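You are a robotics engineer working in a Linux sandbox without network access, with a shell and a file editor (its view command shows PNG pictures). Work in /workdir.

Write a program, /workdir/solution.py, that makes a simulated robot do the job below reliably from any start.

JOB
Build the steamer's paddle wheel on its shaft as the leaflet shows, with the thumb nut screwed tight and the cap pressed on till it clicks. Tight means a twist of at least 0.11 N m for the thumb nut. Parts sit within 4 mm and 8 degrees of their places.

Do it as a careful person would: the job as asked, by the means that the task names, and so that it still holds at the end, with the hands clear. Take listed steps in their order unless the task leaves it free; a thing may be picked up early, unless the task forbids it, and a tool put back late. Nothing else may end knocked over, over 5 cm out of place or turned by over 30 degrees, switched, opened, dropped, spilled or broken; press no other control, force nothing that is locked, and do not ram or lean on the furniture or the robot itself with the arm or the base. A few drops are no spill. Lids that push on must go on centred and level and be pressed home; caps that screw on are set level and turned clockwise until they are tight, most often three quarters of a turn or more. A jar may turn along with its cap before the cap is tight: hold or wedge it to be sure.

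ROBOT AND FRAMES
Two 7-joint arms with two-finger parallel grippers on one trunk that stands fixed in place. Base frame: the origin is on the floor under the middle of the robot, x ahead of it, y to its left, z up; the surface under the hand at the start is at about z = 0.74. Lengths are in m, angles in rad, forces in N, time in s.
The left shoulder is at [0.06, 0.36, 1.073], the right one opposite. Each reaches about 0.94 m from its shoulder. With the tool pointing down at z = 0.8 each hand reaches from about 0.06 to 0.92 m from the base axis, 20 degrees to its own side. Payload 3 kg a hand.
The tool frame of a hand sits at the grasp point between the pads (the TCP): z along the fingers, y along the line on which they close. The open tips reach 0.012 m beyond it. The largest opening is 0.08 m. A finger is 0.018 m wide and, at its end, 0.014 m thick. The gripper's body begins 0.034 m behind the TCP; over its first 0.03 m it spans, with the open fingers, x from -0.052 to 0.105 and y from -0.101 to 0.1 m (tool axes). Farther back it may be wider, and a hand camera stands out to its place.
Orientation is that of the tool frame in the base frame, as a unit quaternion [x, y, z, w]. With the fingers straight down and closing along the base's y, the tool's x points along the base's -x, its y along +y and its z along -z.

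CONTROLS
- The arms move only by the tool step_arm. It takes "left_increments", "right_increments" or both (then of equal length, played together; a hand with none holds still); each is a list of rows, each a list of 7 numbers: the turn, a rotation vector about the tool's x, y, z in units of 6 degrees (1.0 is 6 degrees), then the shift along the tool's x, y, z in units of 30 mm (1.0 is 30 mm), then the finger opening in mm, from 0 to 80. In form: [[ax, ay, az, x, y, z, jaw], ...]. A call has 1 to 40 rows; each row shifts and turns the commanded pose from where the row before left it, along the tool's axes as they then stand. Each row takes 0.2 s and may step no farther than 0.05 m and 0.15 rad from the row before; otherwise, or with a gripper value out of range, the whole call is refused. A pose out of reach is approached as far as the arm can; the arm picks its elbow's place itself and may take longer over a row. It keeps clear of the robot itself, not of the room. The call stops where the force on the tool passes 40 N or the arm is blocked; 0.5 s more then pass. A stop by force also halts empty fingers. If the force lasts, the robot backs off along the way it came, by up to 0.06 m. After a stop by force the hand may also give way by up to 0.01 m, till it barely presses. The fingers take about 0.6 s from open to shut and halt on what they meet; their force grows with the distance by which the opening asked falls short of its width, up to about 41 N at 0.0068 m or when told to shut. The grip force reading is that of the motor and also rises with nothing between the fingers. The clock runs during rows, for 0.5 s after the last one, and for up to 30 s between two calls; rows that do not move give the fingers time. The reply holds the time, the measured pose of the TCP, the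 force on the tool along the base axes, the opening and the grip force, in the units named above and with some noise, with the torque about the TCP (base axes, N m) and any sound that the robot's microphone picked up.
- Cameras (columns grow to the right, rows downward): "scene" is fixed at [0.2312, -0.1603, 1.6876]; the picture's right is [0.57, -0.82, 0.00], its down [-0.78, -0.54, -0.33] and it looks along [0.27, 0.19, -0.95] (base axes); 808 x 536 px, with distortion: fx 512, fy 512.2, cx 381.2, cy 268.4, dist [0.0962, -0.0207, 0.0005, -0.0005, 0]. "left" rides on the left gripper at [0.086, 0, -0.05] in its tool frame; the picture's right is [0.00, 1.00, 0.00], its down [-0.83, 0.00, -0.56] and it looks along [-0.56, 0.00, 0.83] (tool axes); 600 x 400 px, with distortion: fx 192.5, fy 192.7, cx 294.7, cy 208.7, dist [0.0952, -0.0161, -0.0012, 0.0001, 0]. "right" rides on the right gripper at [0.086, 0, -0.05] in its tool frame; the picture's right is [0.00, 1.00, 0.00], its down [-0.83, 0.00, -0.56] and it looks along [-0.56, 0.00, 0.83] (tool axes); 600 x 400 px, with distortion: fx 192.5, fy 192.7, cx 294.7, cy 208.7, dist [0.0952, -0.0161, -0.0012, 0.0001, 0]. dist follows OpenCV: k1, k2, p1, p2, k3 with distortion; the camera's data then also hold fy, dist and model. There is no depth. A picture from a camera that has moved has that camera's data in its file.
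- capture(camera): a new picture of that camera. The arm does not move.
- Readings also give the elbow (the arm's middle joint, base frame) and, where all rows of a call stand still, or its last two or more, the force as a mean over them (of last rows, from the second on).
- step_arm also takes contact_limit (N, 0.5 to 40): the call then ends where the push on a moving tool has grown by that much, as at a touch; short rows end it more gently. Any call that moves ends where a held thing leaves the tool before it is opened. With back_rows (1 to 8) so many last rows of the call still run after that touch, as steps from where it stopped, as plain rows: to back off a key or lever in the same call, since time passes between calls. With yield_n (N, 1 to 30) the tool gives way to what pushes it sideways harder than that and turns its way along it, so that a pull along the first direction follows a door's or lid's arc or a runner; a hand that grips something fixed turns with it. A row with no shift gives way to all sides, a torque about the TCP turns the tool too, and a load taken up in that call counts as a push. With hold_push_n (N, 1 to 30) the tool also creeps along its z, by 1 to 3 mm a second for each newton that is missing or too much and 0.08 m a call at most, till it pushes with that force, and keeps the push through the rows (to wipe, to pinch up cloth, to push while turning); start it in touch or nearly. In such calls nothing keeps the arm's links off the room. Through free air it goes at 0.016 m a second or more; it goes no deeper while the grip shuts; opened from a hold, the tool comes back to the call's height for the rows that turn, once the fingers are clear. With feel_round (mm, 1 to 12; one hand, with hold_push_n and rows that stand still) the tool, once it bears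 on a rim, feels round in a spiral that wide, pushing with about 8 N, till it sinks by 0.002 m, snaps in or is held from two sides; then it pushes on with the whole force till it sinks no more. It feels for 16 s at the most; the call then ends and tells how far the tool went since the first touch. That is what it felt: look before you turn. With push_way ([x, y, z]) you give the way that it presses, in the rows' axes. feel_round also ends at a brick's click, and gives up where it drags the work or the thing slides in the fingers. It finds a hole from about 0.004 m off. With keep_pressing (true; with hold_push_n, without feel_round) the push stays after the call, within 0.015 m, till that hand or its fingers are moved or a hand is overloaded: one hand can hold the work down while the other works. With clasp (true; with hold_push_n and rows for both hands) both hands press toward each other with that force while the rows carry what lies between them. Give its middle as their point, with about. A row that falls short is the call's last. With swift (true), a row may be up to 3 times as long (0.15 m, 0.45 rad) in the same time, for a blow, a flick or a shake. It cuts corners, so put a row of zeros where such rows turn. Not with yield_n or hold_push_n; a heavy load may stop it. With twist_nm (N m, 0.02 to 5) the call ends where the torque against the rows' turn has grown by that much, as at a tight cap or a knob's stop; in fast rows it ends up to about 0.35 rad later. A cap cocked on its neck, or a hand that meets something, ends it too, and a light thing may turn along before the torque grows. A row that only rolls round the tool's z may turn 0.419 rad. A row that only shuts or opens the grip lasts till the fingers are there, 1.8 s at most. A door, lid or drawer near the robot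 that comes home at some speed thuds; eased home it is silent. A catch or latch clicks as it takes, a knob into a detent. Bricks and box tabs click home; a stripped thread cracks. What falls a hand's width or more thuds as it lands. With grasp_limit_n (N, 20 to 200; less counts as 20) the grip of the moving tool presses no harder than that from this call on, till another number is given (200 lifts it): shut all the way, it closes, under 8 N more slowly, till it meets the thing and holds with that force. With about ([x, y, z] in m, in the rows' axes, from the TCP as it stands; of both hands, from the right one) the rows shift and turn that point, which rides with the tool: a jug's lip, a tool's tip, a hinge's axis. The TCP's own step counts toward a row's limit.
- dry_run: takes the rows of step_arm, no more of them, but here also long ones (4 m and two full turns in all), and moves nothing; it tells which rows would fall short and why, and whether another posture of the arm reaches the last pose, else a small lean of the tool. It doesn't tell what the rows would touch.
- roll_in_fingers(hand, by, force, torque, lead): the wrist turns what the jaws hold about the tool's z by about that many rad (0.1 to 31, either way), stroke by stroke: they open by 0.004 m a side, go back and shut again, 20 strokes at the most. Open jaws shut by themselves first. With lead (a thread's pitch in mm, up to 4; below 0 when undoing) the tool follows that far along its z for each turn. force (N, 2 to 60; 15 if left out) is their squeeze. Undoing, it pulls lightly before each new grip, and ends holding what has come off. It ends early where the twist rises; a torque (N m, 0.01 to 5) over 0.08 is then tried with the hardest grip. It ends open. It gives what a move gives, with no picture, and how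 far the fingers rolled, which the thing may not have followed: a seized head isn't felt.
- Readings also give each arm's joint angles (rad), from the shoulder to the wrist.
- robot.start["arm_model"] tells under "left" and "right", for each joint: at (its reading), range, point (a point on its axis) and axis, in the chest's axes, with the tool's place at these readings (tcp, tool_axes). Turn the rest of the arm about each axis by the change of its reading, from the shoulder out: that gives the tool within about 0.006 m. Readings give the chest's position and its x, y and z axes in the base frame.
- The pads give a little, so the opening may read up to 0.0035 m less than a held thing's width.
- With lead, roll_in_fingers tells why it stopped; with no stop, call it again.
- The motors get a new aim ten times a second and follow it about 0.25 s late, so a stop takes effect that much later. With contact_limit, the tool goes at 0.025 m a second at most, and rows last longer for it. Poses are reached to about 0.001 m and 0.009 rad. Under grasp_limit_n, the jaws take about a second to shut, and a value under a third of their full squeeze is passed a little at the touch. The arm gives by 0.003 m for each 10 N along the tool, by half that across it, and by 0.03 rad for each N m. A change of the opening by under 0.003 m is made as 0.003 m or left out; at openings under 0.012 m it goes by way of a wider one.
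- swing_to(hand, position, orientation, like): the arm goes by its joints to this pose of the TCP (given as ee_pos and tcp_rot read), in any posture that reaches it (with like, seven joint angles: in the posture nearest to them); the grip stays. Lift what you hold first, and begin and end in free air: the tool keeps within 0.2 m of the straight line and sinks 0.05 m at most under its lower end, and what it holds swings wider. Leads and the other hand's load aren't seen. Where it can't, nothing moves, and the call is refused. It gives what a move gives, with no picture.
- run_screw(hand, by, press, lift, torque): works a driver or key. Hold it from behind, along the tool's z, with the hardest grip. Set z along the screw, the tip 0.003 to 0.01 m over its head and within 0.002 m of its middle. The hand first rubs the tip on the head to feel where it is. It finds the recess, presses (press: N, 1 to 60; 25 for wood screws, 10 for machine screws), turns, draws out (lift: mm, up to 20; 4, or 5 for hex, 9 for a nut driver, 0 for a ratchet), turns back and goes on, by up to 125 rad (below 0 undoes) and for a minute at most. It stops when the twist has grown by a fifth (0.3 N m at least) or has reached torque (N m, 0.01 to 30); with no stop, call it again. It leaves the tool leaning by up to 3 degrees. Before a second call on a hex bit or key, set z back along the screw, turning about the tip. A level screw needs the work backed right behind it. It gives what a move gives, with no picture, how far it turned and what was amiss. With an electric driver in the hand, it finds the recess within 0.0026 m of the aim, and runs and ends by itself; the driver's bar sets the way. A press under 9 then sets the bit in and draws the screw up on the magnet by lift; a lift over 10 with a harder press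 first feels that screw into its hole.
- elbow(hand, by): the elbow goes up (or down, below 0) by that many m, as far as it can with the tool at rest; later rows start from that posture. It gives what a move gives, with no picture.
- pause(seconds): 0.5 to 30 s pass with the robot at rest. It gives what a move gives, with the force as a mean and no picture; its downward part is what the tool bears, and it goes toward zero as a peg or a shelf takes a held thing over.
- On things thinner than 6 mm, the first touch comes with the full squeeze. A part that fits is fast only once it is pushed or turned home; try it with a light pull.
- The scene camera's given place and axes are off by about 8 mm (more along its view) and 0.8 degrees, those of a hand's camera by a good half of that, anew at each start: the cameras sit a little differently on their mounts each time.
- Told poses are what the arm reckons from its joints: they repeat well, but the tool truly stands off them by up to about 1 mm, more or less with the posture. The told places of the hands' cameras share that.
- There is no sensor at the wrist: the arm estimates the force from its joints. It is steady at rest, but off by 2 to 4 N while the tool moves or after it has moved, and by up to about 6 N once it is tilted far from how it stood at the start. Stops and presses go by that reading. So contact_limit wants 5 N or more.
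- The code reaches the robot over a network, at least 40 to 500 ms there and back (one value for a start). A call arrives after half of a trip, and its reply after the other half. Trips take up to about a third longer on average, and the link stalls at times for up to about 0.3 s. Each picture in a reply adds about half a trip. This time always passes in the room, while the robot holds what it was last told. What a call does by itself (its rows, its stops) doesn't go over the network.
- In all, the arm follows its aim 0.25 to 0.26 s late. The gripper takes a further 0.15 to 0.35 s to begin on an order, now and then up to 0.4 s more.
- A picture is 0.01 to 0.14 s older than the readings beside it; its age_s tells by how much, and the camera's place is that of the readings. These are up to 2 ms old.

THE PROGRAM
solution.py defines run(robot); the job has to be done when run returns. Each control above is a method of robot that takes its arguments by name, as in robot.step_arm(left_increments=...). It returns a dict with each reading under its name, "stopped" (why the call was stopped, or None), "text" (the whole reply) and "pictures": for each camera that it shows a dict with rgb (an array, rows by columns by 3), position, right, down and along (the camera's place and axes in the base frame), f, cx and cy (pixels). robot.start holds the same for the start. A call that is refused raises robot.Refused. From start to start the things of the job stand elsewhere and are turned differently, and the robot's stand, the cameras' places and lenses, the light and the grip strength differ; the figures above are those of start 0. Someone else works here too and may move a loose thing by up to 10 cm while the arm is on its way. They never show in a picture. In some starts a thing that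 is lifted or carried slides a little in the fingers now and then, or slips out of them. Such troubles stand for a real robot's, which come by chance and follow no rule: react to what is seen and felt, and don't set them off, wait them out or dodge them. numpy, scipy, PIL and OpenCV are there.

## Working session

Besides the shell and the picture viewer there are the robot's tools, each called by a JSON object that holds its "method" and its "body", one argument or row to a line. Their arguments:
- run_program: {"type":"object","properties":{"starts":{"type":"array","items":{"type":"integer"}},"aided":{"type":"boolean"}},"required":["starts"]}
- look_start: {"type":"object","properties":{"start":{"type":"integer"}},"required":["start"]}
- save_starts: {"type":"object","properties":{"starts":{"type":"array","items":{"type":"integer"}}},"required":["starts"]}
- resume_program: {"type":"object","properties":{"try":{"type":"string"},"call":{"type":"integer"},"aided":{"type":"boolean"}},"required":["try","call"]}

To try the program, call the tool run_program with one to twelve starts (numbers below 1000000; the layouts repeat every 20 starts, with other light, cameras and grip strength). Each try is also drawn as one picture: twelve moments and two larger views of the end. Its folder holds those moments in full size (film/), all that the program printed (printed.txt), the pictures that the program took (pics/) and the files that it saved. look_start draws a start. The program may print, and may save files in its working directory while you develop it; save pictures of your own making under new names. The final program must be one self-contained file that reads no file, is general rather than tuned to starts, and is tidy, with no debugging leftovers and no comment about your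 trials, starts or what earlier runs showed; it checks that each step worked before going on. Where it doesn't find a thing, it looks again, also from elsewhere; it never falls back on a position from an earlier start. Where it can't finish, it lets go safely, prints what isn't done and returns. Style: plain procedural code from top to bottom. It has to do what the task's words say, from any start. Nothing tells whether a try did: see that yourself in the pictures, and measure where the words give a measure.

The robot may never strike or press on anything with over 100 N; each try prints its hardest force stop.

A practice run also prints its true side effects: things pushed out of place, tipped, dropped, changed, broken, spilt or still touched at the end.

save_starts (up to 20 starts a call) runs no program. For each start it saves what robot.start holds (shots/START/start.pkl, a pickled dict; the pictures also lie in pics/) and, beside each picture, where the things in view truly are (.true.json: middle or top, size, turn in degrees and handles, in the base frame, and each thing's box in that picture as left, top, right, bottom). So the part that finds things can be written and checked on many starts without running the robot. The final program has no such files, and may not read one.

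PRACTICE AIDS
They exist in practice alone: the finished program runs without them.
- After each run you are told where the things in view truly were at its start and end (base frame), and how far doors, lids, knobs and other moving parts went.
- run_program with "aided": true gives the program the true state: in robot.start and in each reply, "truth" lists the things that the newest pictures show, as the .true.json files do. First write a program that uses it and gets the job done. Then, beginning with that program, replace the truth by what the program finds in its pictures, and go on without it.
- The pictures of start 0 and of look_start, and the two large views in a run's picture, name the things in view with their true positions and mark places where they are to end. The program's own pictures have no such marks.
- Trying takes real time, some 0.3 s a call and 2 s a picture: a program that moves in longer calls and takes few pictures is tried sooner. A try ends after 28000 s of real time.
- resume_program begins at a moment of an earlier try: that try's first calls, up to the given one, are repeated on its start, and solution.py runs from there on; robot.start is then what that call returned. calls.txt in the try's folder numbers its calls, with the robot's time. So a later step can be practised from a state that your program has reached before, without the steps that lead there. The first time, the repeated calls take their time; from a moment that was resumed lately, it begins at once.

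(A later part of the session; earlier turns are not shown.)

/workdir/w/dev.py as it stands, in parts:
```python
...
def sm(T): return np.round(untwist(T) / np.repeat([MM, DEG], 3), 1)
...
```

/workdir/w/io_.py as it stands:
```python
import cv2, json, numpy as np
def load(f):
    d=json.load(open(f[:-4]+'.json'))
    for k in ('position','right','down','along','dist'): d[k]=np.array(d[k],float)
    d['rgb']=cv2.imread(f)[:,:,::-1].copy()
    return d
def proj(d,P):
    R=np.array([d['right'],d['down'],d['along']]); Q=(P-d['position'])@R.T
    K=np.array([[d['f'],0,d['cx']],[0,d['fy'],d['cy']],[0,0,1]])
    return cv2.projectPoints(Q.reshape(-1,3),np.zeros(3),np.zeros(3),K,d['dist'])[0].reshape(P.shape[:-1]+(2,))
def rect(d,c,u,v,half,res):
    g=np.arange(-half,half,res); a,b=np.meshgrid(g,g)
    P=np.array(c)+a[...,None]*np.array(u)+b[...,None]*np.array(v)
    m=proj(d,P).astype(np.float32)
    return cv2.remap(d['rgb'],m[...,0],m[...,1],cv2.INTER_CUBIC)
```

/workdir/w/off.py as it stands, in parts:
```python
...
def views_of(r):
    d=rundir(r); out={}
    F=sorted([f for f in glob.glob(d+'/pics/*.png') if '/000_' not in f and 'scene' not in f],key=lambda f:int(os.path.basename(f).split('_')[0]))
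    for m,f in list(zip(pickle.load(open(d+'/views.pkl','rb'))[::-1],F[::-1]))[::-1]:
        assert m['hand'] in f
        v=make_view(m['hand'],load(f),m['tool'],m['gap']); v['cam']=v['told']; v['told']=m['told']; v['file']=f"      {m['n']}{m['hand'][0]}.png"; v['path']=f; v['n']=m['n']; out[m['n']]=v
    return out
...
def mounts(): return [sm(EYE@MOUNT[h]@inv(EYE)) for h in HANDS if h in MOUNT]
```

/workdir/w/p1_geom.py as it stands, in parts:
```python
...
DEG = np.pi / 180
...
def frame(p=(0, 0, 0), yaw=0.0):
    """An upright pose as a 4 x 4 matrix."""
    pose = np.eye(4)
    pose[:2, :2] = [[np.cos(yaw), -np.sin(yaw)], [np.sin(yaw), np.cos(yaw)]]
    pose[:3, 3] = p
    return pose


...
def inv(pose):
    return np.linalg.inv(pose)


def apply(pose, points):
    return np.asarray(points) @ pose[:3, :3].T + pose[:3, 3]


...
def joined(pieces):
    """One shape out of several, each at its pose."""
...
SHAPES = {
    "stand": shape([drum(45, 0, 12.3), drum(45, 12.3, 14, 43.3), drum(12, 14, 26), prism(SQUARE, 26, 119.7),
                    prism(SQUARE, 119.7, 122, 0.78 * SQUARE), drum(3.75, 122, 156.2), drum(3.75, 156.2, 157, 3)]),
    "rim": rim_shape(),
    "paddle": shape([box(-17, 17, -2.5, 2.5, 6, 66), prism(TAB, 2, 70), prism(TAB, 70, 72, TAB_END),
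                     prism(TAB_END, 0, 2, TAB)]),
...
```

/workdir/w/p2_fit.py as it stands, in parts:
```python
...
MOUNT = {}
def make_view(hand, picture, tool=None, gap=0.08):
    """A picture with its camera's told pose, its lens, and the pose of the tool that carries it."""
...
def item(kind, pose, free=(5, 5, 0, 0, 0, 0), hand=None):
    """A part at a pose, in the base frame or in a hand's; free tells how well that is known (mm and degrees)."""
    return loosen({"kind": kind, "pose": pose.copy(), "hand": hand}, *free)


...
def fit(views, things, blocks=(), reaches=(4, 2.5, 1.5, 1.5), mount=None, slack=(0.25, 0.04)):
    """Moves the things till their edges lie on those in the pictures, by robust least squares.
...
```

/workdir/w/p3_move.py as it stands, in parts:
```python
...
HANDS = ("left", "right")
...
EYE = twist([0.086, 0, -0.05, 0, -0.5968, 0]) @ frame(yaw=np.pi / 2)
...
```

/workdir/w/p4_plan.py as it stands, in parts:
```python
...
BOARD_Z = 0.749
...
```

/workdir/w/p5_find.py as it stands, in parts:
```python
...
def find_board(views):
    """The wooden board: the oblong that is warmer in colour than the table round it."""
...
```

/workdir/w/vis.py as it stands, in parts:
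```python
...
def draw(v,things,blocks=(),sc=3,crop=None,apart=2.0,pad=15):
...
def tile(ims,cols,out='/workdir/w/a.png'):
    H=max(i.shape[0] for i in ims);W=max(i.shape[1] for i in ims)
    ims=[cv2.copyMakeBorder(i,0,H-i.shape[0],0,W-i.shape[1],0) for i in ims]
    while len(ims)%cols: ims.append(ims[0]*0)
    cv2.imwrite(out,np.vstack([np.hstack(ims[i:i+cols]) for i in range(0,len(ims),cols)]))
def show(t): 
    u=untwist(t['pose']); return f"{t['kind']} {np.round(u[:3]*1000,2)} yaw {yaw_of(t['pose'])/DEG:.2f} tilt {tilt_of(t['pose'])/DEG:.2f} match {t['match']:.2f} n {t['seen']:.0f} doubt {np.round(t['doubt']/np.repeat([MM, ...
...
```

```bash
cd /workdir; cat w/p6_job.py w/dev.py w/m1.py w/off.py w/mk.py
```

```text
# ---------------------------------------------------------------- handling the parts

# For each kind of part: the height of the grip over its foot and its width there (mm), and the turn that repeats it.
GRIP = {"rim": (20, 25, 90), "sleeve": (49, 22, 0), "paddle": (64, 5, 180), "pulley": (14, 44, 90),
        "collar": (14, 22, 0), "nut": (15.5, 26, 0), "cap": (15.5, 16, 0)}
SEAT = {"rim": 26, "sleeve": 44, "paddle": 26, "top rim": 92, "pulley": 110, "collar": 122, "nut": 132, "cap": 146}
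SHAFT_TIP = 0.157
PADDLE_LEAN = 18 * DEG


def others(*things):
    """What else is known to stand about, as shapes that may hide these things."""
    near = [t for t in WORLD["fixed"] + WORLD["parts"] + [WORLD["wheel"]]
            if not t["hand"] and not any(t is thing for thing in things)]
    return [(SHAPES[t["kind"]], t["pose"]) for t in near]


def grasp_pose(part, yaw, lean):
    return pointing(apply(part["pose"], (0, 0, GRIP[part["kind"]][0] * MM)), yaw, lean)


def plan_grasp(part, hands, leans):
    """The hand, yaw and lean with which the part is best taken, and how hard that is."""
    points, jaw = obstacles(but=[part]), GRIP[part["kind"]][1] + 12
    yaws = yaw_of(part["pose"]) + np.array([0, np.pi]) if part["kind"] == "paddle" else span(172.5, 15) * DEG
    return min((effort(hand, grasp_pose(part, yaw, lean), jaw, points) + 3 * abs(lean), hand, yaw, lean)
               for hand in hands for yaw in yaws for lean in leans)


def pick(part, hand, yaw, lean):
    kind = part["kind"]
    width = GRIP[kind][1]
    take_turn(hand)
    travel(hand, raised(grasp_pose(part, yaw, lean), 0.05), jaw=width + 12)
    views = [look(hand)]
    search(views, part, span(5, 1), span(5, 1), yaw=span(6, 1.5) if GRIP[kind][2] else (0,), blocks=others(part))
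    loosen(part, 3, 3, 0.4, 0, 0, 3 * bool(GRIP[kind][2]))
    fit(views, [part], others(part))
    goal = grasp_pose(part, yaw, lean)
    glide(hand, raised(goal, 0.015))
    glide(hand, goal, pace=0.005, contact_limit=8)
    views.append(look(hand))
    fit(views, [part], others(part), reaches=(2, 1.5))
    glide(hand, jaw=0)
    part.update(pose=inv(tool_of(hand)) @ part["pose"], hand=hand)
    part["pose"][1, 3] -= apply(part["pose"], (0, 0, GRIP[kind][0] * MM))[1]
    ARM[hand]["load"] = part
    glide(hand, raised(ARM[hand]["aim"], 0.012), pace=0.006)


def seat_pose(seat, turn=0.0):
    return WORLD["wheel"]["pose"] @ seat @ frame(yaw=turn)


def plan_seat(part, seat):
    """The turn about its own axis at which the held part is best brought to its seat."""
    points = obstacles(but=[WORLD["wheel"]])
    turns = [0] if part["kind"] == "paddle" else np.arange(0, 360, GRIP[part["kind"]][2] or 15) * DEG
    poses = [seat_pose(seat, turn) @ inv(part["pose"]) for turn in turns]
    return min((effort(part["hand"], raised(p, max(0, BOARD_Z + 0.12 - p[2, 3]) * (part["kind"] != "paddle")), 40,
                       points), turn) for p, turn in zip(poses, turns))


def line_up(part, seat, turn, entry):
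    """Brings the held part's foot just over where it enters, steering by pictures of both."""
    hand, wheel = part["hand"], WORLD["wheel"]
    loosen(part, 0.6, 0.6, 0.4, 0.3, 0.3, 1 * bool(GRIP[part["kind"]][2]))

    def over(height):
        return raised(seat_pose(seat, turn), entry - seat[2, 3] + height) @ inv(part["pose"])

    travel(hand, over(0.025))
    views = [look(hand)]
    search(views, wheel, span(4, 1), span(4, 1), yaw=span(4, 2), blocks=[(SHAPES[part["kind"]], placed(part, views[0]))])
    loosen(wheel, 2, 2, 0.4, 0, 0, 2)
    fit(views, [wheel, part], others(wheel))
    glide(hand, over(0.005), pace=0.01)
    views.append(look(hand))
    fit(views, [wheel, part], others(wheel), reaches=(2, 1.5))


def let_go(hand, rise=0.04):
    part = ARM[hand]["load"]
    glide(hand, jaw=GRIP[part["kind"]][1] + 12)
    part.update(pose=tool_of(hand) @ part["pose"], hand=None)
    ARM[hand]["load"] = None
    glide(hand, raised(ARM[hand]["aim"], rise), pace=0.02)


def build_in(part, seat):
    WORLD["parts"] = [p for p in WORLD["parts"] if p is not part]
    WORLD["built"].append((part["kind"], seat))
    SHAPES["wheel"] = joined(WORLD["built"])


def put_on(part, seat):
    hand, kind = part["hand"], part["kind"]
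    turn = plan_seat(part, seat)[1]
    line_up(part, seat, turn, seat[2, 3] + 6 * MM if kind == "paddle" else SHAFT_TIP)
    goal = seat_pose(seat, turn) @ inv(part["pose"])
    if kind != "paddle":
        goal = raised(goal, max(0, BOARD_Z + SHAFT_TIP - 0.032 - goal[2, 3]))
    glide(hand, goal, pace=0.005, contact_limit=7)
    let_go(hand)
    views = [look(hand)]
    part["pose"] = seat_pose(seat, turn)
    loosen(part, 1, 1, 3, 2, 2, 3 * bool(GRIP[kind][2]))
    search(views, part, z=np.arange(-2, 30, 1.0), blocks=others(part))
    fit(views, [WORLD["wheel"], part], others(part, WORLD["wheel"]))
    build_in(part, seat)


# ======================= DEV HARNESS
import pickle, time, base64, zlib, sys
np.set_printoptions(suppress=True, linewidth=220)
DEV = {"n": 0, "truth": {}, "views": [], "loud": 1}
NAMES = {'wheel shaft stand': 'stand', 'wheel rim': 'rim', 'spacer sleeve': 'sleeve', 'paddle board': 'paddle',
         'belt pulley': 'pulley', 'thrust collar': 'collar', 'thumb nut': 'nut', 'shaft cap': 'cap'}
def sm(T): return np.round(untwist(T) / np.repeat([MM, DEG], 3), 1)
def r1(v, k=1): return np.round(np.array(v) * k, 1)
class Spy:
    def __init__(s, robot): s.r = robot; s.start = robot.start; s.Refused = robot.Refused
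    def __getattr__(s, name):
        def f(**kw):
            DEV["n"] += 1; t = time.time()
            r = getattr(s.r, name)(**kw)
            DEV["last"] = r.get("truth") or DEV.get("last")
            hand = kw.get("hand") or kw.get("camera") or [k for k in kw if k.endswith("increments")][0].split("_")[0]
            if name != "capture":
                known = ("time_s", "left_", "right_", "chest", "left joints allow", "right joints allow")
                extra = [l for l in r["text"].split("\n") if l and not l.startswith(known)]
                opts = {k: v for k, v in kw.items() if not k.endswith("increments") and k not in ("hand", "position", "orientation", "like")}
                if opts or extra or r["stopped"] or DEV["loud"] > 1:
                    print(f"#{DEV['n']} t{r['time_s']:.0f} {name} {hand[0]} {opts} p{r1(r[hand + '_ee_pos'], 1000)} F{r1(r[hand + '_contact_force'])} Tz{r[hand + '_ft_torque'][2]:.2f} gap{r[hand + '_finger_gap'] * 1000:.1f} gf{r[hand + '_gripper_force']:.0f}", r["stopped"] or "", *extra)
            return r
        return f
_look, _fit = look, fit
def look(hand):
    v = _look(hand); v["n"] = DEV["n"]
    DEV["views"].append({k: v[k] for k in ("n", "hand", "told", "tool", "gap")})
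    pickle.dump(DEV["views"], open("views.pkl", "wb"))
    return v
def fit(views, things, blocks=(), **kw):
    before = [t["pose"].copy() for t in things]
    _fit(views, things, blocks, **kw)
    if not DEV["loud"]: return
    DEV.setdefault("fits", []).append({"views": [(v["n"], v["slack"], v["bias"]) for v in views], "before": before, "things": [dict(t) for t in things], "built": list(WORLD["built"]), "mount": dict(MOUNT), "kw": kw,
        "blocks": [([k for k in SHAPES if SHAPES[k] is b][0], p) for b, p in blocks]})
    pickle.dump(DEV["fits"], open("fits.pkl", "wb"))
    print(f" fit{len(DEV['fits']) - 1}", [v["n"] for v in views][-3:], *[f"| {t['kind']} {'in ' + str(sm(t['pose'] @ twist([0,0,0,0,np.pi,0]))) if t['hand'] else str(r1(t['pose'][:3, 3], 1000)) + f' y{yaw_of(t['pose']) / DEG:.1f}'} d{sm(inv(b) @ t['pose'])} m{t['match']:.2f} n{t['seen']:.0f}" for t, b in list(zip(things, before))[:3]])
def save(name):
    arm = {k: v for k, v in ARM.items() if k not in ("robot", "reading")}
    pickle.dump((arm, MOUNT, WORLD, DEV["n"], DEV["views"], {k: v for k, v in ARM["reading"].items() if k != "pictures"}), open(f"state_{name}.pkl", "wb"))
    print(f"== saved {name} at call {DEV['n']} t{ARM['reading']['time_s']:.0f}")
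def restore(robot):
    arm, mount, world, DEV["n"], DEV["views"], reading = pickle.loads(zlib.decompress(base64.b64decode(STATE)))
    ARM.update(arm, robot=Spy(robot), reading=reading); MOUNT.update(mount); WORLD.update(world)
    SHAPES["wheel"] = joined(WORLD["built"])
def truth(kind):
    return [(r1(t["centre"], 1000), t["yaw"], t["tilt"]) for t in DEV["last"] or [] if NAMES.get(t["name"]) == kind]
def part_of(kind): return [p for p in WORLD["parts"] if p["kind"] == kind][0]
def seat_of(name): return frame((0, 0, SEAT[name] * MM))

def run(robot):
    wake(Spy(robot))
    _l=globals()['_look']
    def spy_look(hand):
        import copy
        class R:
            def capture(s,**k):
                s.r=real.capture(**k); return s.r
        real=ARM['robot']; ARM['robot']=r=R(); v=_l(hand); ARM['robot']=real
        print('  cam-ee',hand[0],r1(np.array(r.r['pictures'][hand]['position'])-v['told'][:3,3],1000)); return v
    globals()['_look']=spy_look
    views=survey()
    print([sm(EYE@MOUNT[h]@inv(EYE)) for h in HANDS],[sm(v['slack'])[:3] for v in views])
    for t in robot.start['truth']:
        k=NAMES.get(t['name'])
        if not k: continue
        it=item(k,frame((*t['centre'][:2],t['foot_top_z'][0]),t['yaw']*DEG),(2,2,0.5,0,0,2))
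        if k=='stand': WORLD['built']=[('stand',np.eye(4))]; SHAPES['wheel']=joined(WORLD['built']); it['kind']='wheel'; WORLD['wheel']=it
        elif not any(np.linalg.norm(p['pose']-it['pose'])<0.005 for p in WORLD['parts']): WORLD['parts'].append(it)
    b=WORLD['board']['pose']
    WORLD['fixed']=[item('peg',b@frame((.1,.11,0)))]+[item('rack',b@frame((.01,y,0))) for y in (-.19,-.262)]
    print(len(WORLD['parts']),r1(apply(inv(b),np.mean([p['pose'][:3,3] for p in WORLD['parts'] if p['kind']=='paddle'],0)),1000))
    save('survey')
    for kind in ('rim','sleeve'):
        p=part_of(kind); plan=plan_grasp(p,HANDS,[0]); print(plan)
        pick(p,*plan[1:]); print('gap',gap_of(plan[1])); save(kind+'_held')
        put_on(p,seat_of(kind)); print(truth(kind),truth('stand')); save(kind)
"""offline access to a run"""
import sys,os,glob,pickle,time,json; sys.path.insert(0,'/workdir/w')
for _f in sorted(glob.glob('/workdir/w/p[0-9]_*.py')): exec(open(_f).read())
from io_ import load
_s=open('/workdir/w/vis.py').read(); exec(_s[_s.index('def draw('):])
def rundir(r): return glob.glob(f'/workdir/runs/{int(r):03d}_*')[0] if not str(r).count('_') else f'/workdir/runs/{r}'
def views_of(r):
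    d=rundir(r); out={}
    F=sorted([f for f in glob.glob(d+'/pics/*.png') if '/000_' not in f and 'scene' not in f],key=lambda f:int(os.path.basename(f).split('_')[0]))
    for m,f in list(zip(pickle.load(open(d+'/views.pkl','rb'))[::-1],F[::-1]))[::-1]:
        assert m['hand'] in f
        v=make_view(m['hand'],load(f),m['tool'],m['gap']); v['cam']=v['told']; v['told']=m['told']; v['file']=f"      {m['n']}{m['hand'][0]}.png"; v['path']=f; v['n']=m['n']; out[m['n']]=v
    return out
def redo(r,k,V=None):
    V=V or views_of(r); f=pickle.load(open(rundir(r)+'/fits.pkl','rb'))[k]
    MOUNT.clear(); MOUNT.update(f['mount'])
    if f['built']: SHAPES['wheel']=joined(f['built'])
    vs=[dict(V[n],slack=s,bias=b) for n,s,b in f['views']]
    return vs,f['things'],[(SHAPES[k],p) for k,p in f['blocks']],f
def mounts(): return [sm(EYE@MOUNT[h]@inv(EYE)) for h in HANDS if h in MOUNT]
"""mk.py main.py [state.pkl] -> solution.py"""
import sys,glob,base64,zlib
s=''.join(open(f).read() for f in sorted(glob.glob('/workdir/w/p[0-9]_*.py')))
if len(sys.argv)>1:
    s+=open('/workdir/w/dev.py').read()
    if len(sys.argv)>2: s+='STATE=%r\n'%base64.b64encode(zlib.compress(open(sys.argv[2],'rb').read())).decode()
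    s+=open(sys.argv[1]).read()
compile(s,'solution.py','exec'); open('/workdir/solution.py','w').write(s); print(len(s.split('\n')),'lines')
```

View /workdir/start0/pics/000_scene.png

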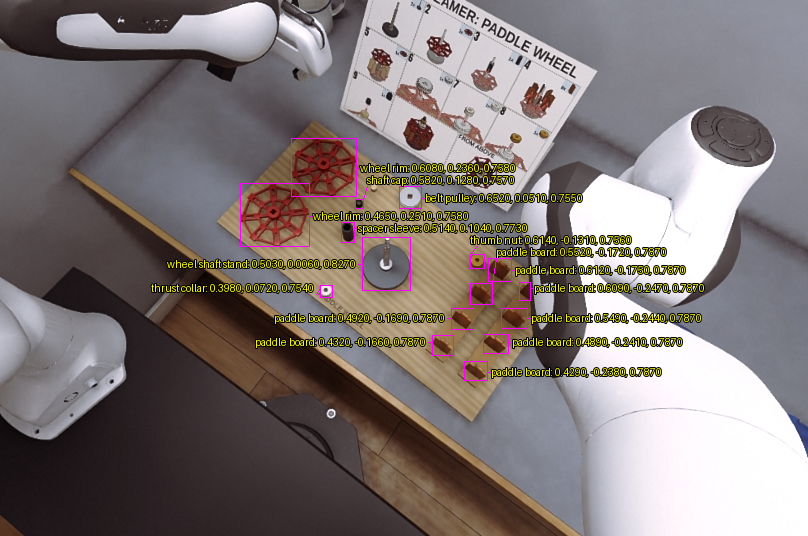

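```bash
cd /workdir; cat w/vis.py w/io_.py; ls runs/009_start0 runs/009_start0/pics runs/008_start21 runs/008_start21/pics; cat runs/009_start0/printed.txt | cut -c1-260 | head -70; cat w/t15.py
```

```text
import sys,os; sys.path.insert(0,'/workdir/w')
exec(open('/workdir/w/p1_geom.py').read()); exec(open('/workdir/w/p2_fit.py').read())
from io_ import load
D=dict(r_in=30.3,r_out=67,sw=6.3,s0=39.7,s1=56.3,slw=2.8,ph=6,bh=5,ob=57.7,obw=2,ib=29.5,ibw=1.7,tw=2.8,hub=12.5,hole=5.2,bz=0,
       base=45,bt=10,sh=10,sht=22,sq=5,sqt=117,th=4,top=157,
       pw=17,pt=2.5,tl=8,tabh=6,ch=1,chz=1.5)
def rim(D):
    s=[drum(D['hub'],0,18)]
    for k in range(8):
        a=k*np.pi/4; b=a+np.pi/8; t=np.tan(np.pi/8)
        s+=[box(D['r_in'],D['s0'],-D['sw'],D['sw'],0,D['ph'],a),box(D['s1'],D['r_out'],-D['sw'],D['sw'],0,D['ph'],a),
            box(D['r_in'],D['r_out'],D['slw'],D['sw'],0,D['ph'],a),box(D['r_in'],D['r_out'],-D['sw'],-D['slw'],0,D['ph'],a),
            box(11,D['r_in']+1,-D['tw'],D['tw'],D['bz'],D['bh'],a),
            box(D['ob']-D['obw'],D['ob']+D['obw'],-D['ob']*t+2,D['ob']*t-2,D['bz'],D['bh'],b),
            box(D['ib']-D['ibw'],D['ib']+D['ibw'],-D['ib']*t+4,D['ib']*t-4,D['bz'],D['bh'],b)]
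    h=D['hole']
    return shape(s,mouth(oblong(-h,h,-h,h),18),1.5)
def stand(D):
    q=D['sq']
    return shape([drum(D['base'],0,D['bt']),drum(D['sh'],D['bt'],D['sht']),box(-q,q,-q,q,D['sht'],D['sqt']),drum(D['th'],D['sqt'],D['top'])])
def paddle(D):
    w,t,l,h,c,cz=D['pw'],D['pt'],D['tl'],D['tabh'],D['ch'],D['chz']
    return shape([box(-w,w,-t,t,h,72-h),box(-l,l,-t,t,cz,72-cz),prism(oblong(-l,l,-t,t),72-cz,72,oblong(-l+c,l-c,-t+c,t-c)),
                  prism(oblong(-l+c,l-c,-t+c,t-c),0,cz,oblong(-l,l,-t,t))])
SHAPES['finger']=shape([box(-9,9,0,14,-8,12),prism(oblong(-11,11,0,27),-36,0,oblong(-9,9,0,16))],step=3)
SHAPES['palm']=shape([box(-32,32,-102,102,-110,-34)],step=20)
CAM=frame((0.086,0,-0.05)); CAM[:3,:3]=Rotation.from_matrix(np.array([[0,1,0],[-0.8272,0,-0.562],[-0.562,0,0.8272]]).T).as_matrix()
def lv(f,gap=0.08):
    hand=f.split('_')[-1][:-4]
    v=make_view(hand,load(f),None,gap); v['tool']=v['told']@inv(CAM); v['file']=f
    return v
def draw(v,things,blocks=(),sc=3,crop=None,apart=2.0,pad=15):
    e=visible_edges(v,things,blocks,apart=apart)
    im=v['rgb'][:,:,::-1]; g=min(2.5,220/np.percentile(im,99)); im=np.clip(im*max(g,1),0,255).astype(np.uint8)
    if crop is None:
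        if len(e['uv']): crop=np.r_[np.maximum(e['uv'].min(0)-pad,0),e['uv'].max(0)+pad].astype(int)
        else: crop=(0,0,600,400)
    x0,y0,x1,y1=crop
    if sc>50: sc=sc/max(x1-x0,y1-y0)
    im=cv2.resize(im[y0:y1,x0:x1],None,fx=sc,fy=sc,interpolation=cv2.INTER_CUBIC)
    for u in e['uv']:
        cv2.circle(im,tuple(np.round(((u-[x0,y0]+0.5)*sc-0.5)*16).astype(int)),12,(0,255,0),-1,cv2.LINE_AA,4)
    cv2.putText(im,v.get('file','')[-14:-4],(3,14),0,0.5,(255,255,0),1)
    return im
def tile(ims,cols,out='/workdir/w/a.png'):
    H=max(i.shape[0] for i in ims);W=max(i.shape[1] for i in ims)
    ims=[cv2.copyMakeBorder(i,0,H-i.shape[0],0,W-i.shape[1],0) for i in ims]
    while len(ims)%cols: ims.append(ims[0]*0)
    cv2.imwrite(out,np.vstack([np.hstack(ims[i:i+cols]) for i in range(0,len(ims),cols)]))
def show(t): 
    u=untwist(t['pose']); return f"{t['kind']} {np.round(u[:3]*1000,2)} yaw {yaw_of(t['pose'])/DEG:.2f} tilt {tilt_of(t['pose'])/DEG:.2f} match {t['match']:.2f} n {t['seen']:.0f} doubt {np.round(t['doubt']/np.repeat([MM,DEG],3),2)}"
def sm(T): return np.round(untwist(T)/np.repeat([MM,DEG],3),2)
np.set_printoptions(suppress=True,linewidth=200)
def fitdims(V,T,kind,maker,keys,D,blocks=(),reach=2.0,its=3,refit=None,apart=2.0):
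    for it in range(its):
        m0=SHAPES[kind]=maker(D); tree0=cKDTree(np.c_[m0['point'],m0['n1']*1e-2,m0['n2']*1e-2])
        if refit: refit()
        disp=[]
        for k in keys:
            m1=maker(dict(D,**{k:D[k]+0.02}))
            j=cKDTree(np.c_[m1['point'],m1['n1']*1e-2,m1['n2']*1e-2]).query(tree0.data)[1]
            d=(m1['point'][j]-m0['point']); d-=m0['along']*(d*m0['along']).sum(1,keepdims=True)
            d[np.linalg.norm(d,axis=1)>1e-4]=0
            disp.append(d/0.02)
        tp=cKDTree(m0['point']); A=[];b=[];W=[]
        for vi,v in enumerate(V):
            TT=T[vi] if isinstance(T[0],list) else T
            e=visible_edges(v,TT,blocks,apart=apart)
            if not len(e['uv']): continue
            tg,c,side=find_edges(v,e,reach)
            for n,t in enumerate(TT):
                s=e['owner']==n
                if t['kind']!=kind or not s.any(): continue
                j=tp.query(e['point'][s])[1]; M=inv(camera_of(v))@placed(t,v)
                miss=((tg-e['uv'])*e['normal']).sum(1)[s]-v['bias']*side[s]
                A.append(np.stack([((project(v,apply(M,e['point'][s]+d[j]*0.01))-e['uv'][s])*e['normal'][s]).sum(1)/0.01 for d in disp],1))
                b.append(miss); W.append(e['length'][s]*np.clip((c[s]-2)/8,0,1))
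        A=np.vstack(A);b=np.concatenate(b);W=np.concatenate(W); x=np.zeros(len(keys))
        for _ in range(8):
            w=W/(1+((b-A@x)/0.5)**2); H=A.T@(A*w[:,None])+np.eye(len(keys))*4
            x=np.linalg.solve(H,A.T@(w*b))
        for k,d in zip(keys,x): D[k]=round(float(D[k]+d),2)
        print({k:D[k] for k in keys},'mad',np.median(np.abs(b[W>0.5])).round(3))
    SHAPES[kind]=maker(D)
import cv2, json, numpy as np
def load(f):
    d=json.load(open(f[:-4]+'.json'))
    for k in ('position','right','down','along','dist'): d[k]=np.array(d[k],float)
    d['rgb']=cv2.imread(f)[:,:,::-1].copy()
    return d
def proj(d,P):
    R=np.array([d['right'],d['down'],d['along']]); Q=(P-d['position'])@R.T
    K=np.array([[d['f'],0,d['cx']],[0,d['fy'],d['cy']],[0,0,1]])
    return cv2.projectPoints(Q.reshape(-1,3),np.zeros(3),np.zeros(3),K,d['dist'])[0].reshape(P.shape[:-1]+(2,))
def rect(d,c,u,v,half,res):
    g=np.arange(-half,half,res); a,b=np.meshgrid(g,g)
    P=np.array(c)+a[...,None]*np.array(u)+b[...,None]*np.array(v)
    m=proj(d,P).astype(np.float32)
    return cv2.remap(d['rgb'],m[...,0],m[...,1],cv2.INTER_CUBIC)
runs/008_start21:
calls.txt
film
film.png
pics
printed.txt
solution.py

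runs/008_start21/pics:
000_left.json
000_left.png
000_right.json
000_right.png
000_scene.json
000_scene.png
002_right.json
002_right.png
004_left.json
004_left.png
007_right.json
007_right.png
009_right.json
009_right.png
013_left.json
013_left.png
015_left.json
015_left.png

runs/009_start0:
calls.txt
film
film.png
fits.pkl
pics
printed.txt
solution.py
state_rim.pkl
state_rim_held.pkl
state_sleeve.pkl
state_sleeve_held.pkl
state_survey.pkl
views.pkl

runs/009_start0/pics:
000_left.json
000_left.png
000_right.json
000_right.png
000_scene.json
000_scene.png
003_right.json
003_right.png
006_left.json
006_left.png
013_right.json
013_right.png
016_right.json
016_right.png
020_right.json
020_right.png
026_left.json
026_left.png
029_left.json
029_left.png
033_left.json
033_left.png
039_right.json
039_right.png
043_right.json
043_right.png
050_right.json
050_right.png
052_right.json
052_right.png
057_right.json
057_right.png
061_right.json
061_right.png
064_right.json
064_right.png
071_right.json
071_right.png
074_right.json
074_right.png
079_right.json
079_right.png
#2 t2 step_arm r {} p[ 596.4 -220.  1061.4] F[ 1.3  0.4 -2.2] Tz0.11 gap80.0 gf0  right joints allow a turn about the tool's z of: [1.92, -3.84]
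  cam-ee r [ 0.5 -0.5  0.1]
#5 t5 step_arm l {} p[ 596.2  279.5 1062. ] F[ 0.8  0.2 -0.2] Tz-0.32 gap80.0 gf0  left joints allow a turn about the tool's z of: [3.84, -1.92]
  cam-ee l [-0.5  0.8  0.3]
 fit0 [3, 6] | board [514.2  22.5 749. ] y-3.1 d[-3.8  0.3 -0.  -0.  -0.  -0.1] m0.59 n1611
#8 t9 step_arm l {} p[ 360.7  420.9 1050.1] F[ 0.4 -0.2 -0.5] Tz0.00 gap80.0 gf0  left joints allow a turn about the tool's z of: [4.363, -3.142]
#10 t11 step_arm r {} p[ 544.8 -149.8  953.3] F[ 1.4  0.4 -1.6] Tz0.23 gap80.0 gf0  right joints allow a turn about the tool's z of: [1.745, -4.014]
  cam-ee r [ 0.2 -0.5  0.1]
#13 t14 step_arm r {} p[490.3 -83.5 944.5] F[ 0.2  0.5 -1.6] Tz0.18 gap80.0 gf0  right joints allow a turn about the tool's z of: [2.618, -2.967]
  cam-ee r [ 0.1 -1.   0.2]
#16 t18 step_arm r {} p[ 507.1 -158.6  952. ] F[-0.8  1.7 -0.7] Tz-0.02 gap80.0 gf0  right joints allow a turn about the tool's z of: [3.84, -1.745]
  cam-ee r [ 0.1 -0.5  0.3]
#19 t22 step_arm r {} p[ 360.6 -419.8 1050.2] F[-0.2  1.2 -2. ] Tz0.06 gap80.0 gf0  right joints allow a turn about the tool's z of: [3.142, -4.363]
#21 t25 step_arm l {} p[563.2 190.2 953.7] F[0.5 0.9 1.3] Tz-0.12 gap80.0 gf0  left joints allow a turn about the tool's z of: [4.014, -1.92]
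  cam-ee l [-0.   0.7  0. ]
#24 t28 step_arm l {} p[495.9 129.5 944.8] F[-0.2 -1.3  0.3] Tz-0.17 gap80.0 gf0  left joints allow a turn about the tool's z of: [2.967, -2.618]
  cam-ee l [-0.1  0.8  0.1]
#27 t32 step_arm l {} p[525.2 205.9 951.7] F[ 0.2 -1.2  1.2] Tz-0.14 gap80.0 gf0  left joints allow a turn about the tool's z of: [1.571, -4.014]
  cam-ee l [-0.3  0.8  0.2]
 fit1 [22, 25, 28] | board [520.2  18.8 749. ] y-3.3 d[ 6.2 -3.4  0.   0.  -0.  -0.1] m0.83 n5502
[array([  1.9,   0.5, -10. ,   0.1,  -0.7,   0.5]), array([ 1.8, -6. , -0.3, -0. , -0.7,  0.3])] [array([-0.4, -0.1,  0. ]), array([0.1, 0. , 0.1]), array([0.1, 0.3, 0.6]), array([ 0.9, -0.4,  0.3]), array([-0.6,  0.2, -0.9]), array([ 0.1,  0. , -0.1]), array(
15 [  13.1 -225.     2. ]
== saved survey at call 28 t32
(np.float64(0.00011518536015269132), 'right', np.float64(1.8325957145940461), 0)
#30 t36 step_arm l {} p[ 360.1  419.9 1049.8] F[ 0.3 -0.1  0.7] Tz-0.13 gap80.0 gf0  left joints allow a turn about the tool's z of: [4.363, -3.142]
#32 t41 step_arm r {} p[465.3 251.8 819.6] F[ 0.  -0.4 -1.6] Tz0.05 gap36.8 gf0  right joints allow a turn about the tool's z of: [3.316, -3.142]
  cam-ee r [ 0.1 -1.5 -0.5]
 fit2 [33] | rim [468.2 245.1 752.9] y-93.5 d[ 2.8 -0.4  3.9 -0.   0.   1. ] m0.89 n3318
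#34 t42 step_arm r {} p[467.7 245.1 788.8] F[-1.3 -0.4 -2.5] Tz0.06 gap36.8 gf0  right joints allow a turn about the tool's z of: [3.316, -3.142]
#35 t44 step_arm r {'contact_limit': 8} p[468.8 245.2 772.2] F[1.2 1.  0.1] Tz0.14 gap36.8 gf0  right joints allow a turn about the tool's z of: [3.316, -3.142]
  cam-ee r [-0.1 -1.3 -0.4]
 fit3 [33, 36] | rim [468.9 244.5 752.8] y-93.4 d[ 0.5  0.7 -0.1 -0.   0.   0. ] m0.84 n6828
#37 t46 step_arm r {} p[468.5 245.1 772.4] F[-1.   1.4 -0.4] Tz0.13 gap25.0 gf41  right joints allow a turn about the tool's z of: [3.316, -3.142]
#38 t47 step_arm r {} p[468.3 244.4 784.3] F[-0.1  1.2 -3.9] Tz-0.03 gap25.0 gf41  right joints allow a turn about the tool's z of: [3.316, -3.142]
gap 0.025
== saved rim_held at call 38 t47
#39 t48 step_arm r {} p[468.6 244.4 948.3] F[-0.1  1.2 -2.7] Tz0.18 gap25.0 gf41  right joints allow a turn about the tool's z of: [3.142, -2.967]
#41 t51 step_arm r {} p[502.7   7.2 950.4] F[ 0.   2.7 -1.2] Tz0.22 gap25.0 gf41  right joints allow a turn about the tool's z of: [2.618, -3.316]
  cam-ee r [ 0.1 -0.9  0.1]
 fit4 [42] | wheel [502.1   0.2 749.3] y-46.8 d[ 0.5 -0.6  0.3  0.  -0.  -0.8] m0.70 n314 | rim in [  -0.1   -1.2   19.9    1.7    0.9 -160.1] d[-1.   0.9 -0.4  0.5  1.  -1.2] m0.35 n3500
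#43 t53 step_arm r {} p[501.9   1.4 931.3] F[-1.1  2.  -0.7] Tz0.32 gap25.0 gf41  right joints allow a turn about the tool's z of: [2.618, -3.316]
  cam-ee r [ 0.3 -0.7  0.3]
 fit5 [42, 44] | wheel [502.2  -0.1 749.6] y-46.9 d[ 0.3 -0.2  0.3  0.  -0.  -0.1] m0.68 n628 | rim in [  -0.    -1.3   20.     1.7    1.  -160. ] d[ 0.   0.2 -0.   0.1 -0.  -0.1] m0.36 n6977
#45 t54 step_arm r {'contact_limit': 7} p[501.6   1.3 928.8] F[-1.8  0.1 -0.2] Tz0.31 gap25.0 gf40 stopped in row 2 (right hand): the force on the tool changed by as much as was asked; the commanded pose now lies on the row's line, as far along as the tool got
#46 t55 step_arm r {} p[501.7   1.4 928.7] F[-1.6  0.4 -0.3] Tz0.32 gap36.8 gf0  right joints allow a turn about the tool's z of: [2.618, -3.316]
#47 t56 step_arm r {} p[501.3   1.2 968.7] F[-0.3  0.6 -2.7] Tz0.04 gap36.8 gf0  right joints allow a turn about the tool's z of: [2.443, -3.316]
  cam-ee r [-0.3 -0.9  0.3]
 fit6 [48] | wheel [502.5   0.1 749.6] y-47.1 d[ 0.1  0.4  0.1  0.  -0.  -0.2] m0.83 n225 | rim [502.3   0.2 778.5] y-136.0 d[-0.3 -0.1 -2.1 -0.5 -0.1  0.9] m0.93 n1201
[(array([503.,   6., 784.]), -135.0, 0), (array([608., 236., 758.]), -83.0, 0)] [(array([503.,   6., 827.]), -45.0, 0)]
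== saved rim at call 48 t56
(np.float64(0.01901235955979599), 'right', np.float64(0.7853981633974483), 0)
#50 t60 step_arm r {} p[514.3 104.  848.4] F[-0.1  1.9 -0.5] Tz0.14 gap33.9 gf0  right joints allow a turn about the tool's z of: [2.618, -4.189]
  cam-ee r [-0.  -0.7 -0.1]
 fit7 [51] | sleeve [512.3  99.6 749.2] y153.0 d[ 0.5 -0.2  0.2  0.  -0.   0. ] m0.88 n242
#52 t61 step_arm r {} p[512.5  99.4 812.9] F[-2.2  0.9 -0.6] Tz0.13 gap33.9 gf0  right joints allow a turn about the tool's z of: [2.618, -4.189]
#53 t62 step_arm r {'contact_limit': 8} p[512.5  99.2 799. ] F[-0.3  1.4 -1.1] Tz0.18 gap33.9 gf0  right joints allow a turn about the tool's z of: [2.618, -4.189]
  cam-ee r [ 0.1 -0.7  0. ]
 fit8 [51, 54] | sleeve [512.4  99.5 749.4] y153.0 d[-0.2 -0.   0.2 -0.  -0.   0. ] m0.64 n602
#55 t64 step_arm r {} p[512.5  99.3 798.9] F[ 0.2  1.3 -1.5] Tz0.21 gap21.1 gf41  right joints allow a turn about the tool's z of: [2.618, -4.189]
#56 t65 step_arm r {} p[512.4  99.3 810. ] F[ 0.5  0.  -3.9] Tz-0.10 gap21.1 gf41  right joints allow a turn about the tool's z of: [2.618, -4.189]
gap 0.0211
== saved sleeve_held at call 56 t65
#57 t66 step_arm r {} p[512.8  99.6 978.7] F[ 0.5  1.7 -2.3] Tz0.21 gap21.1 gf41  right joints allow a turn about the tool's z of: [2.618, -3.84]
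#59 t69 step_arm r {} p[503.2   0.3 981.1] F[-0.6  2.2 -1.3] Tz0.03 gap21.1 gf41  right joints allow a turn about the tool's z of: [2.967, -2.793]
  cam-ee r [ 0.2 -0.8  0.2]
 fit9 [60] | wheel [504.1   0.7 751. ] y-46.1 d[ 0.6 -0.4  1.4 -0.   0.  -1. ] m0.89 n1296 | sleeve in [  -0.    -2.2   48.8   -0.5    0.2 -108.2] d[-2.1  0.7  0.7  0.3 -0.2 -0. ] m0.52 n295
#61 t71 step_arm r {} p[501.7   0.6 961.5] F[0.6 0.9 0.5] Tz0.06 gap21.1 gf41  right joints allow a turn about the tool's z of: [2.967, -2.967]
  cam-ee r [-0.2 -1.   0.1]
 fit10 [60, 62] | wheel [504.2   0.2 752. ] y-46.0 d[ 0.4 -0.3  1.  -0.   0.   0. ] m0.91 n2696 | sleeve in [   1.1   -2.3   47.7   -0.5    0.2 -108.2] d[ 0.2  1.1  1.1  0.  -0.1 -0. ] m0.75 n591
#63 t76 step_arm r {'contact_limit': 7} p[502.2   1.5 873.1] F[ 0.9  0.7 -0.9] Tz0.11 gap21.1 gf40  right joints allow a turn about the tool's z of: [3.491, -3.491]
from off import *
import copy
VV=views_of(9); V=[VV[n] for n in sorted(VV)[:8]]
WORLD.update(pickle.load(open('runs/009_start0/state_survey.pkl','rb'))[2])
SHAPES['wheel']=joined(WORLD['built'])
t=time.time()
b=WORLD['board']=find_board([dict(v) for v in V[:2]])
fit(V,[b],reaches=(20, 20, 14, 10, 8, 6, 5, 4, 3, 3, 2), mount=(5, 0.5), slack=(0.4, 0.03)); print(show(b),mounts(),time.time()-t)
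calibrate(V); print(mounts(),time.time()-t,np.round(np.std([sm(v['slack']) for v in V],0),2))
for t in [b,WORLD['wheel']]+WORLD['parts']: print(show(t)[:75],np.round(apply(inv(b['pose']),t['pose'][:3,3])*1000,1))
for k in (2,3,5):
    M=dict(MOUNT); vs,T,B,f=redo(9,k,VV); MOUNT.update(M)
    for t in T: 
        if not t['hand']: t['pose'][:3,3]=[.465,.251,.749] if t['kind']=='rim' else [.503,.006,.749]
        else: t['pose'][:3,3]=[0,0,.0234]
        loosen(t,2,2,2,1*bool(t['hand']),1*bool(t['hand']),2); search(vs,t,span(5,1),span(5,1))
    fit(vs,T,B); print(k,[show(t) for t in T])
T[1]['pose']=frame((-0.006,0,.0234))@twist([0,0,0,0,np.pi,0])@frame(yaw=161.3*DEG)
print(search(vs,T[1],span(3,1),span(3,1),span(2,1),span(180,22.5)),search(vs,T[1],span(2,1),span(2,1),span(2,1),span(12,1)))
T[0]['pose']=frame((.503,.006,.749),-45*DEG); loosen(T[0],2,2,.5,0,0,2)
fit(vs,T,B); print([show(t) for t in T])
tile([draw(v,T,B,sc=1.6,crop=(0,0,600,400)) for v in vs],2)
```

```bash
cd /workdir; ls shots | head -3; ls shots/0 shots/0/pics; python3 - <<'E'
import json,glob,numpy as np
for f in sorted(glob.glob('shots/0/pics/*.true.json'))[:1]:
    d=json.load(open(f)); print(type(d)); print(json.dumps(d)[:900])
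E
cat w/t14.py | head -30
```

```text
0
1
10
shots/0:
pics
start.pkl

shots/0/pics:
000_left.json
000_left.png
000_left.true.json
000_right.json
000_right.png
000_right.true.json
000_scene.json
000_scene.png
000_scene.true.json
<class 'dict'>
{"time_s": 0.0, "things": [{"name": "wheel shaft stand", "centre": [0.503, 0.006, 0.827], "size": [0.09, 0.09, 0.157], "yaw": -46.0, "tilt": 0, "foot_top_z": [0.749, 0.906], "box": [-38, 1, 136, 98]}, {"name": "wheel rim", "centre": [0.465, 0.251, 0.758], "size": [0.134, 0.134, 0.018], "yaw": -93.0, "tilt": 0, "foot_top_z": [0.749, 0.767], "box": [218, -1, 325, 89]}, {"name": "wheel rim", "centre": [0.608, 0.236, 0.758], "size": [0.134, 0.134, 0.018], "yaw": -83.0, "tilt": 0, "foot_top_z": [0.749, 0.767], "box": [231, 95, 308, 176]}, {"name": "spacer sleeve", "centre": [0.514, 0.104, 0.773], "size": [0.022, 0.022, 0.048], "yaw": 153.0, "tilt": 0, "foot_top_z": [0.749, 0.797], "box": [144, 57, 183, 82]}, {"name": "paddle board", "centre": [0.432, -0.166, 0.787], "size": [0.034, 0.005, 0.072], "yaw": -93.0, "tilt": 0, "foot_top_z": [0.751, 0.823]}, {"name": "paddle board", "centre": [0.492
from vis import *
import glob,pickle
F=sorted(glob.glob('runs/007_start3/pics/*_left.png'))[1:]
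VV=[lv(f) for f in F]
MOUNT.update(pickle.load(open('w/mount7.pkl','rb')))
V=VV[8:16]+VV[19:21]
def st(D):
    q=oblong(-D['sq'],D['sq'],-D['sq'],D['sq']); q2=oblong(-D['sq2'],D['sq2'],-D['sq2'],D['sq2'])
    return shape([drum(D['base'],0,D['b1']),drum(D['base'],D['b1'],D['bt'],D['b2']),drum(D['sh'],D['bt'],D['sht']),prism(q,D['sht'],D['sq1']),prism(q,D['sq1'],D['sqt'],q2),drum(D['th'],D['sqt'],D['t1']),drum(D['th'],D['t1'],D['top'],D['t2'])])
D=dict(base=45,b1=12,bt=14,b2=43,sh=12,sht=26,sq=4.85,sq2=3.8,sq1=119.5,sqt=122,th=3.8,t1=156,t2=2.8,top=157); SHAPES['stand']=st(D)
T=[item('stand',frame((.5695,-.02,.7486),83*DEG),(5,5,0,0,0,3))]
def refit(): fit(V,T,reaches=(2.5,1.5,))
fitdims(V,T,'stand',st,list(D),D,its=5,refit=refit,reach=1.5,apart=1)
print(show(T[0]))
tile([draw(v,T,sc=4,crop=(240,0,350,300),apart=0) for v in [V[i] for i in (0,2,4,5)]],5)
```

```bash
cd /workdir; cat >> w/off.py <<'E'
NAMES = {'wheel shaft stand': 'stand', 'wheel rim': 'rim', 'spacer sleeve': 'sleeve', 'paddle board': 'paddle',
         'belt pulley': 'pulley', 'thrust collar': 'collar', 'thumb nut': 'nut', 'shaft cap': 'cap'}
def true_things(start):
    out=[]
    for f in sorted(glob.glob(f'/workdir/shots/{start%20}/pics/*.true.json')):
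        for t in json.load(open(f))['things']:
            k=NAMES.get(t['name'])
            if k and not any(np.linalg.norm(o['pose'][:2,3]-t['centre'][:2])<0.004 for o in out):
                out.append(item(k,frame((*t['centre'][:2],t['foot_top_z'][0]),t['yaw']*DEG)))
    return out
def probe_views(d):
    out=[]
    for f in sorted(glob.glob(f'/workdir/runs/{d}/pics/*.png')):
        if '/000_' in f: continue
        hand=f.split('_')[-1][:-4]; v=make_view(hand,load(f)); v['tool']=v['told']@inv(EYE); v['file']=f; out.append(v)
    return out
E
cat > w/t16.py <<'E'
from off import *
SHAPES['kit']=joined([('board',np.eye(4)),('peg',frame((.1,.11,0)))]+[('paddle',frame((x,y,.002),np.pi/2)) for x in (-.08,-.02,.04,.1) for y in (-.19,-.262)])
print(len(SHAPES['kit']['point']))
VV=views_of(9)
for name,V,s in [('9',[VV[n] for n in sorted(VV)[:8]],0)]+[(d,probe_views('008_start'+d),int(d)) for d in ('21','22','24')]:
    MOUNT.clear(); t=time.time()
    first=[[v for v in V if v['hand']==h][0] for h in HANDS]
    b=find_board([dict(v) for v in first])
    fit(V,[b],reaches=(20,14,10,6),mount=(5,.5),slack=(.4,.03))
    print(name,show(b)[:70],mounts(),round(time.time()-t,1))
    b['kind']='kit'
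    for re in ((8,6,5),(4,3,3),(2,2,1.5)):
        b['pose'][2,3]=BOARD_Z
        fit(V,[b],reaches=re,mount=(5,.5),slack=(.3,.03))
        print('   ',show(b)[:70],mounts(),round(time.time()-t,1))
    P=np.array([p['pose'][:3,3] for p in true_things(s) if p['kind']=='paddle'])
    Q=apply(inv(b['pose']),P)*1000; G=np.array([(x,y) for x in (-80,-20,40,100) for y in (-190,-262)])
    print('   err',np.round(np.mean([q[:2]-G[np.linalg.norm(G-q[:2],axis=1).argmin()] for q in Q],0),1),len(Q),np.round(np.std([sm(v['slack']) for v in V],0),2))
    if name=='9': tile([draw(v,[b],sc=1,crop=(0,0,600,400)) for v in V],3)
E
cd w; python3 t16.py
```

```text
6592
9 board [521.83  19.96 748.73] yaw -2.98 tilt 0.00 match 0.84 n 5241 dou [array([  4.94,   3.23, -14.26,   0.5 ,  -1.02,   0.29]), array([-0.97, -5.25, -3.32,  0.06, -0.53, -0.09])] 0.4
    kit [521.35  19.57 749.16] yaw -2.93 tilt 0.00 match 0.74 n 11716 doub [array([ 0.49,  0.97, -9.27,  0.22, -0.46,  0.17]), array([-5.73, -3.8 ,  2.5 ,  0.19, -0.01, -0.09])] 1.1
    kit [521.3   19.52 749.11] yaw -2.89 tilt 0.00 match 0.81 n 11758 doub [array([-0.18,  1.33, -9.06,  0.3 , -0.32,  0.14]), array([-5.74, -3.69,  2.74,  0.22, -0.02, -0.13])] 1.7
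    kit [521.28  19.54 749.08] yaw -2.89 tilt 0.00 match 0.85 n 11747 doub [array([-0.2 ,  1.37, -9.1 ,  0.31, -0.31,  0.14]), array([-5.71, -3.6 ,  2.7 ,  0.24, -0.02, -0.14])] 2.3
   err [0.6 0.2] 8 [0.29 0.17 0.19 0.02 0.05 0.02]
21 board [590.26 127.11 748.79] yaw 0.80 tilt 0.00 match 0.77 n 4576 doub [array([  4.43,   3.94, -11.  ,  -0.49,   0.03,  -0.11]), array([ 3.19, -2.42, -8.49, -0.15, -0.56, -0.23])] 0.3
    kit [588.65 127.63 749.04] yaw 0.74 tilt 0.00 match 0.74 n 11239 doubt [array([ 3.61,  2.75, -7.99, -0.56,  0.17, -0.04]), array([-1.45, -0.48, -1.61, -0.16,  0.01, -0.13])] 1.0
    kit [588.73 127.72 749.  ] yaw 0.73 tilt 0.00 match 0.83 n 11248 doubt [array([ 3.37,  2.87, -7.51, -0.51,  0.16, -0.03]), array([-1.54, -0.2 , -1.47, -0.14, -0.  , -0.11])] 1.7
    kit [588.79 127.89 749.  ] yaw 0.74 tilt 0.00 match 0.86 n 11253 doubt [array([ 3.25,  3.02, -7.25, -0.49,  0.16, -0.05]), array([-1.53, -0.  , -1.48, -0.13, -0.03, -0.13])] 2.2
   err [-2.1  3. ] 8 [0.14 0.1  0.24 0.01 0.01 0.01]
22 board [471.35 -33.35 748.96] yaw -6.09 tilt 0.00 match 0.88 n 4824 dou [array([-2.24, -1.59, -0.23, -0.2 , -0.93,  0.57]), array([ 1.42,  0.37,  0.18, -0.32, -0.01, -0.31])] 0.3
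    kit [471.08 -32.63 749.01] yaw -5.98 tilt 0.00 match 0.77 n 10376 doub [array([-4.2 , -2.29,  2.76, -0.25, -0.72,  0.42]), array([ 1.94,  0.74, -0.14, -0.31, -0.07, -0.43])] 0.9
    kit [471.   -32.66 749.  ] yaw -5.95 tilt 0.00 match 0.83 n 10370 doub [array([-4.42, -2.26,  3.04, -0.23, -0.67,  0.4 ]), array([ 1.91,  0.79, -0.11, -0.3 , -0.06, -0.46])] 1.4
    kit [471.03 -32.69 749.  ] yaw -5.95 tilt 0.00 match 0.85 n 10362 doub [array([-4.45, -2.29,  3.05, -0.22, -0.67,  0.39]), array([ 1.92,  0.82, -0.14, -0.29, -0.07, -0.46])] 1.8
   err [-1.5 -1. ] 8 [0.11 0.14 0.1  0.01 0.01 0.01]
24 board [614.4  -41.23 748.96] yaw -0.86 tilt 0.00 match 0.82 n 4472 dou [array([-0.18,  1.45,  2.93,  0.03,  0.08,  0.1 ]), array([-0.  , -2.24, -3.94, -0.16,  0.05,  0.1 ])] 0.3
    kit [613.6  -41.02 749.01] yaw -0.91 tilt 0.00 match 0.77 n 9958 doubt [array([-2.26,  1.16,  5.53,  0.02,  0.28,  0.15]), array([ 0.05, -2.48, -3.69, -0.26,  0.22,  0.13])] 0.8
    kit [613.84 -41.23 749.  ] yaw -0.92 tilt 0.00 match 0.83 n 9956 doubt [array([-2.61,  1.18,  5.64,  0.06,  0.3 ,  0.14]), array([ 0.04, -2.55, -3.69, -0.24,  0.18,  0.13])] 1.3
    kit [614.04 -41.3  749.  ] yaw -0.92 tilt 0.00 match 0.86 n 9927 doubt [array([-2.84,  1.13,  5.75,  0.07,  0.29,  0.13]), array([-0.04, -2.58, -3.74, -0.23,  0.15,  0.14])] 1.8
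   err [ 3.1 -0. ] 8 [0.25 0.03 0.21 0.01 0.01 0.01]
```

{"method": "save_starts", "body": {
  "starts": [21,24]
}}

```text
shots/21: start.pkl, pics/000_scene.true.json, pics/000_right.true.json, pics/000_left.true.json
shots/24: start.pkl, pics/000_scene.true.json, pics/000_right.true.json, pics/000_left.true.json
```

```bash
cd /workdir; python3 - <<'E'
import json
for s in (1,21,4,24):
    t=json.load(open(f'shots/{s}/pics/000_scene.true.json'))['things']
    print(s,[(x['name'][:9],x['centre'][:2],x['yaw']) for x in t][:7])
E
```

```text
1 [('wheel sha', [0.634, 0.162], 9.0), ('wheel rim', [0.472, 0.377], -89.0), ('wheel rim', [0.64, 0.369], 79.0), ('spacer sl', [0.472, 0.252], -21.0), ('paddle bo', [0.509, -0.06], -89.0), ('paddle bo', [0.569, -0.059], -89.0), ('paddle bo', [0.629, -0.059], -89.0)]
21 [('wheel sha', [0.634, 0.161], 9.0), ('wheel rim', [0.472, 0.376], -89.0), ('wheel rim', [0.64, 0.368], 79.0), ('spacer sl', [0.472, 0.251], -21.0), ('paddle bo', [0.509, -0.06], -89.0), ('paddle bo', [0.569, -0.059], -89.0), ('paddle bo', [0.629, -0.059], -89.0)]
4 [('wheel sha', [0.743, -0.043], 11.0), ('wheel rim', [0.553, 0.188], -91.0), ('wheel rim', [0.735, 0.171], 86.0), ('spacer sl', [0.542, -0.133], -124.0), ('paddle bo', [0.534, -0.23], -91.0), ('paddle bo', [0.594, -0.231], -91.0), ('paddle bo', [0.654, -0.232], -91.0)]
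24 [('wheel sha', [0.743, -0.043], 11.0), ('wheel rim', [0.553, 0.188], -91.0), ('wheel rim', [0.735, 0.171], 86.0), ('spacer sl', [0.542, -0.133], -124.0), ('paddle bo', [0.534, -0.23], -91.0), ('paddle bo', [0.594, -0.231], -91.0), ('paddle bo', [0.654, -0.232], -91.0)]
```

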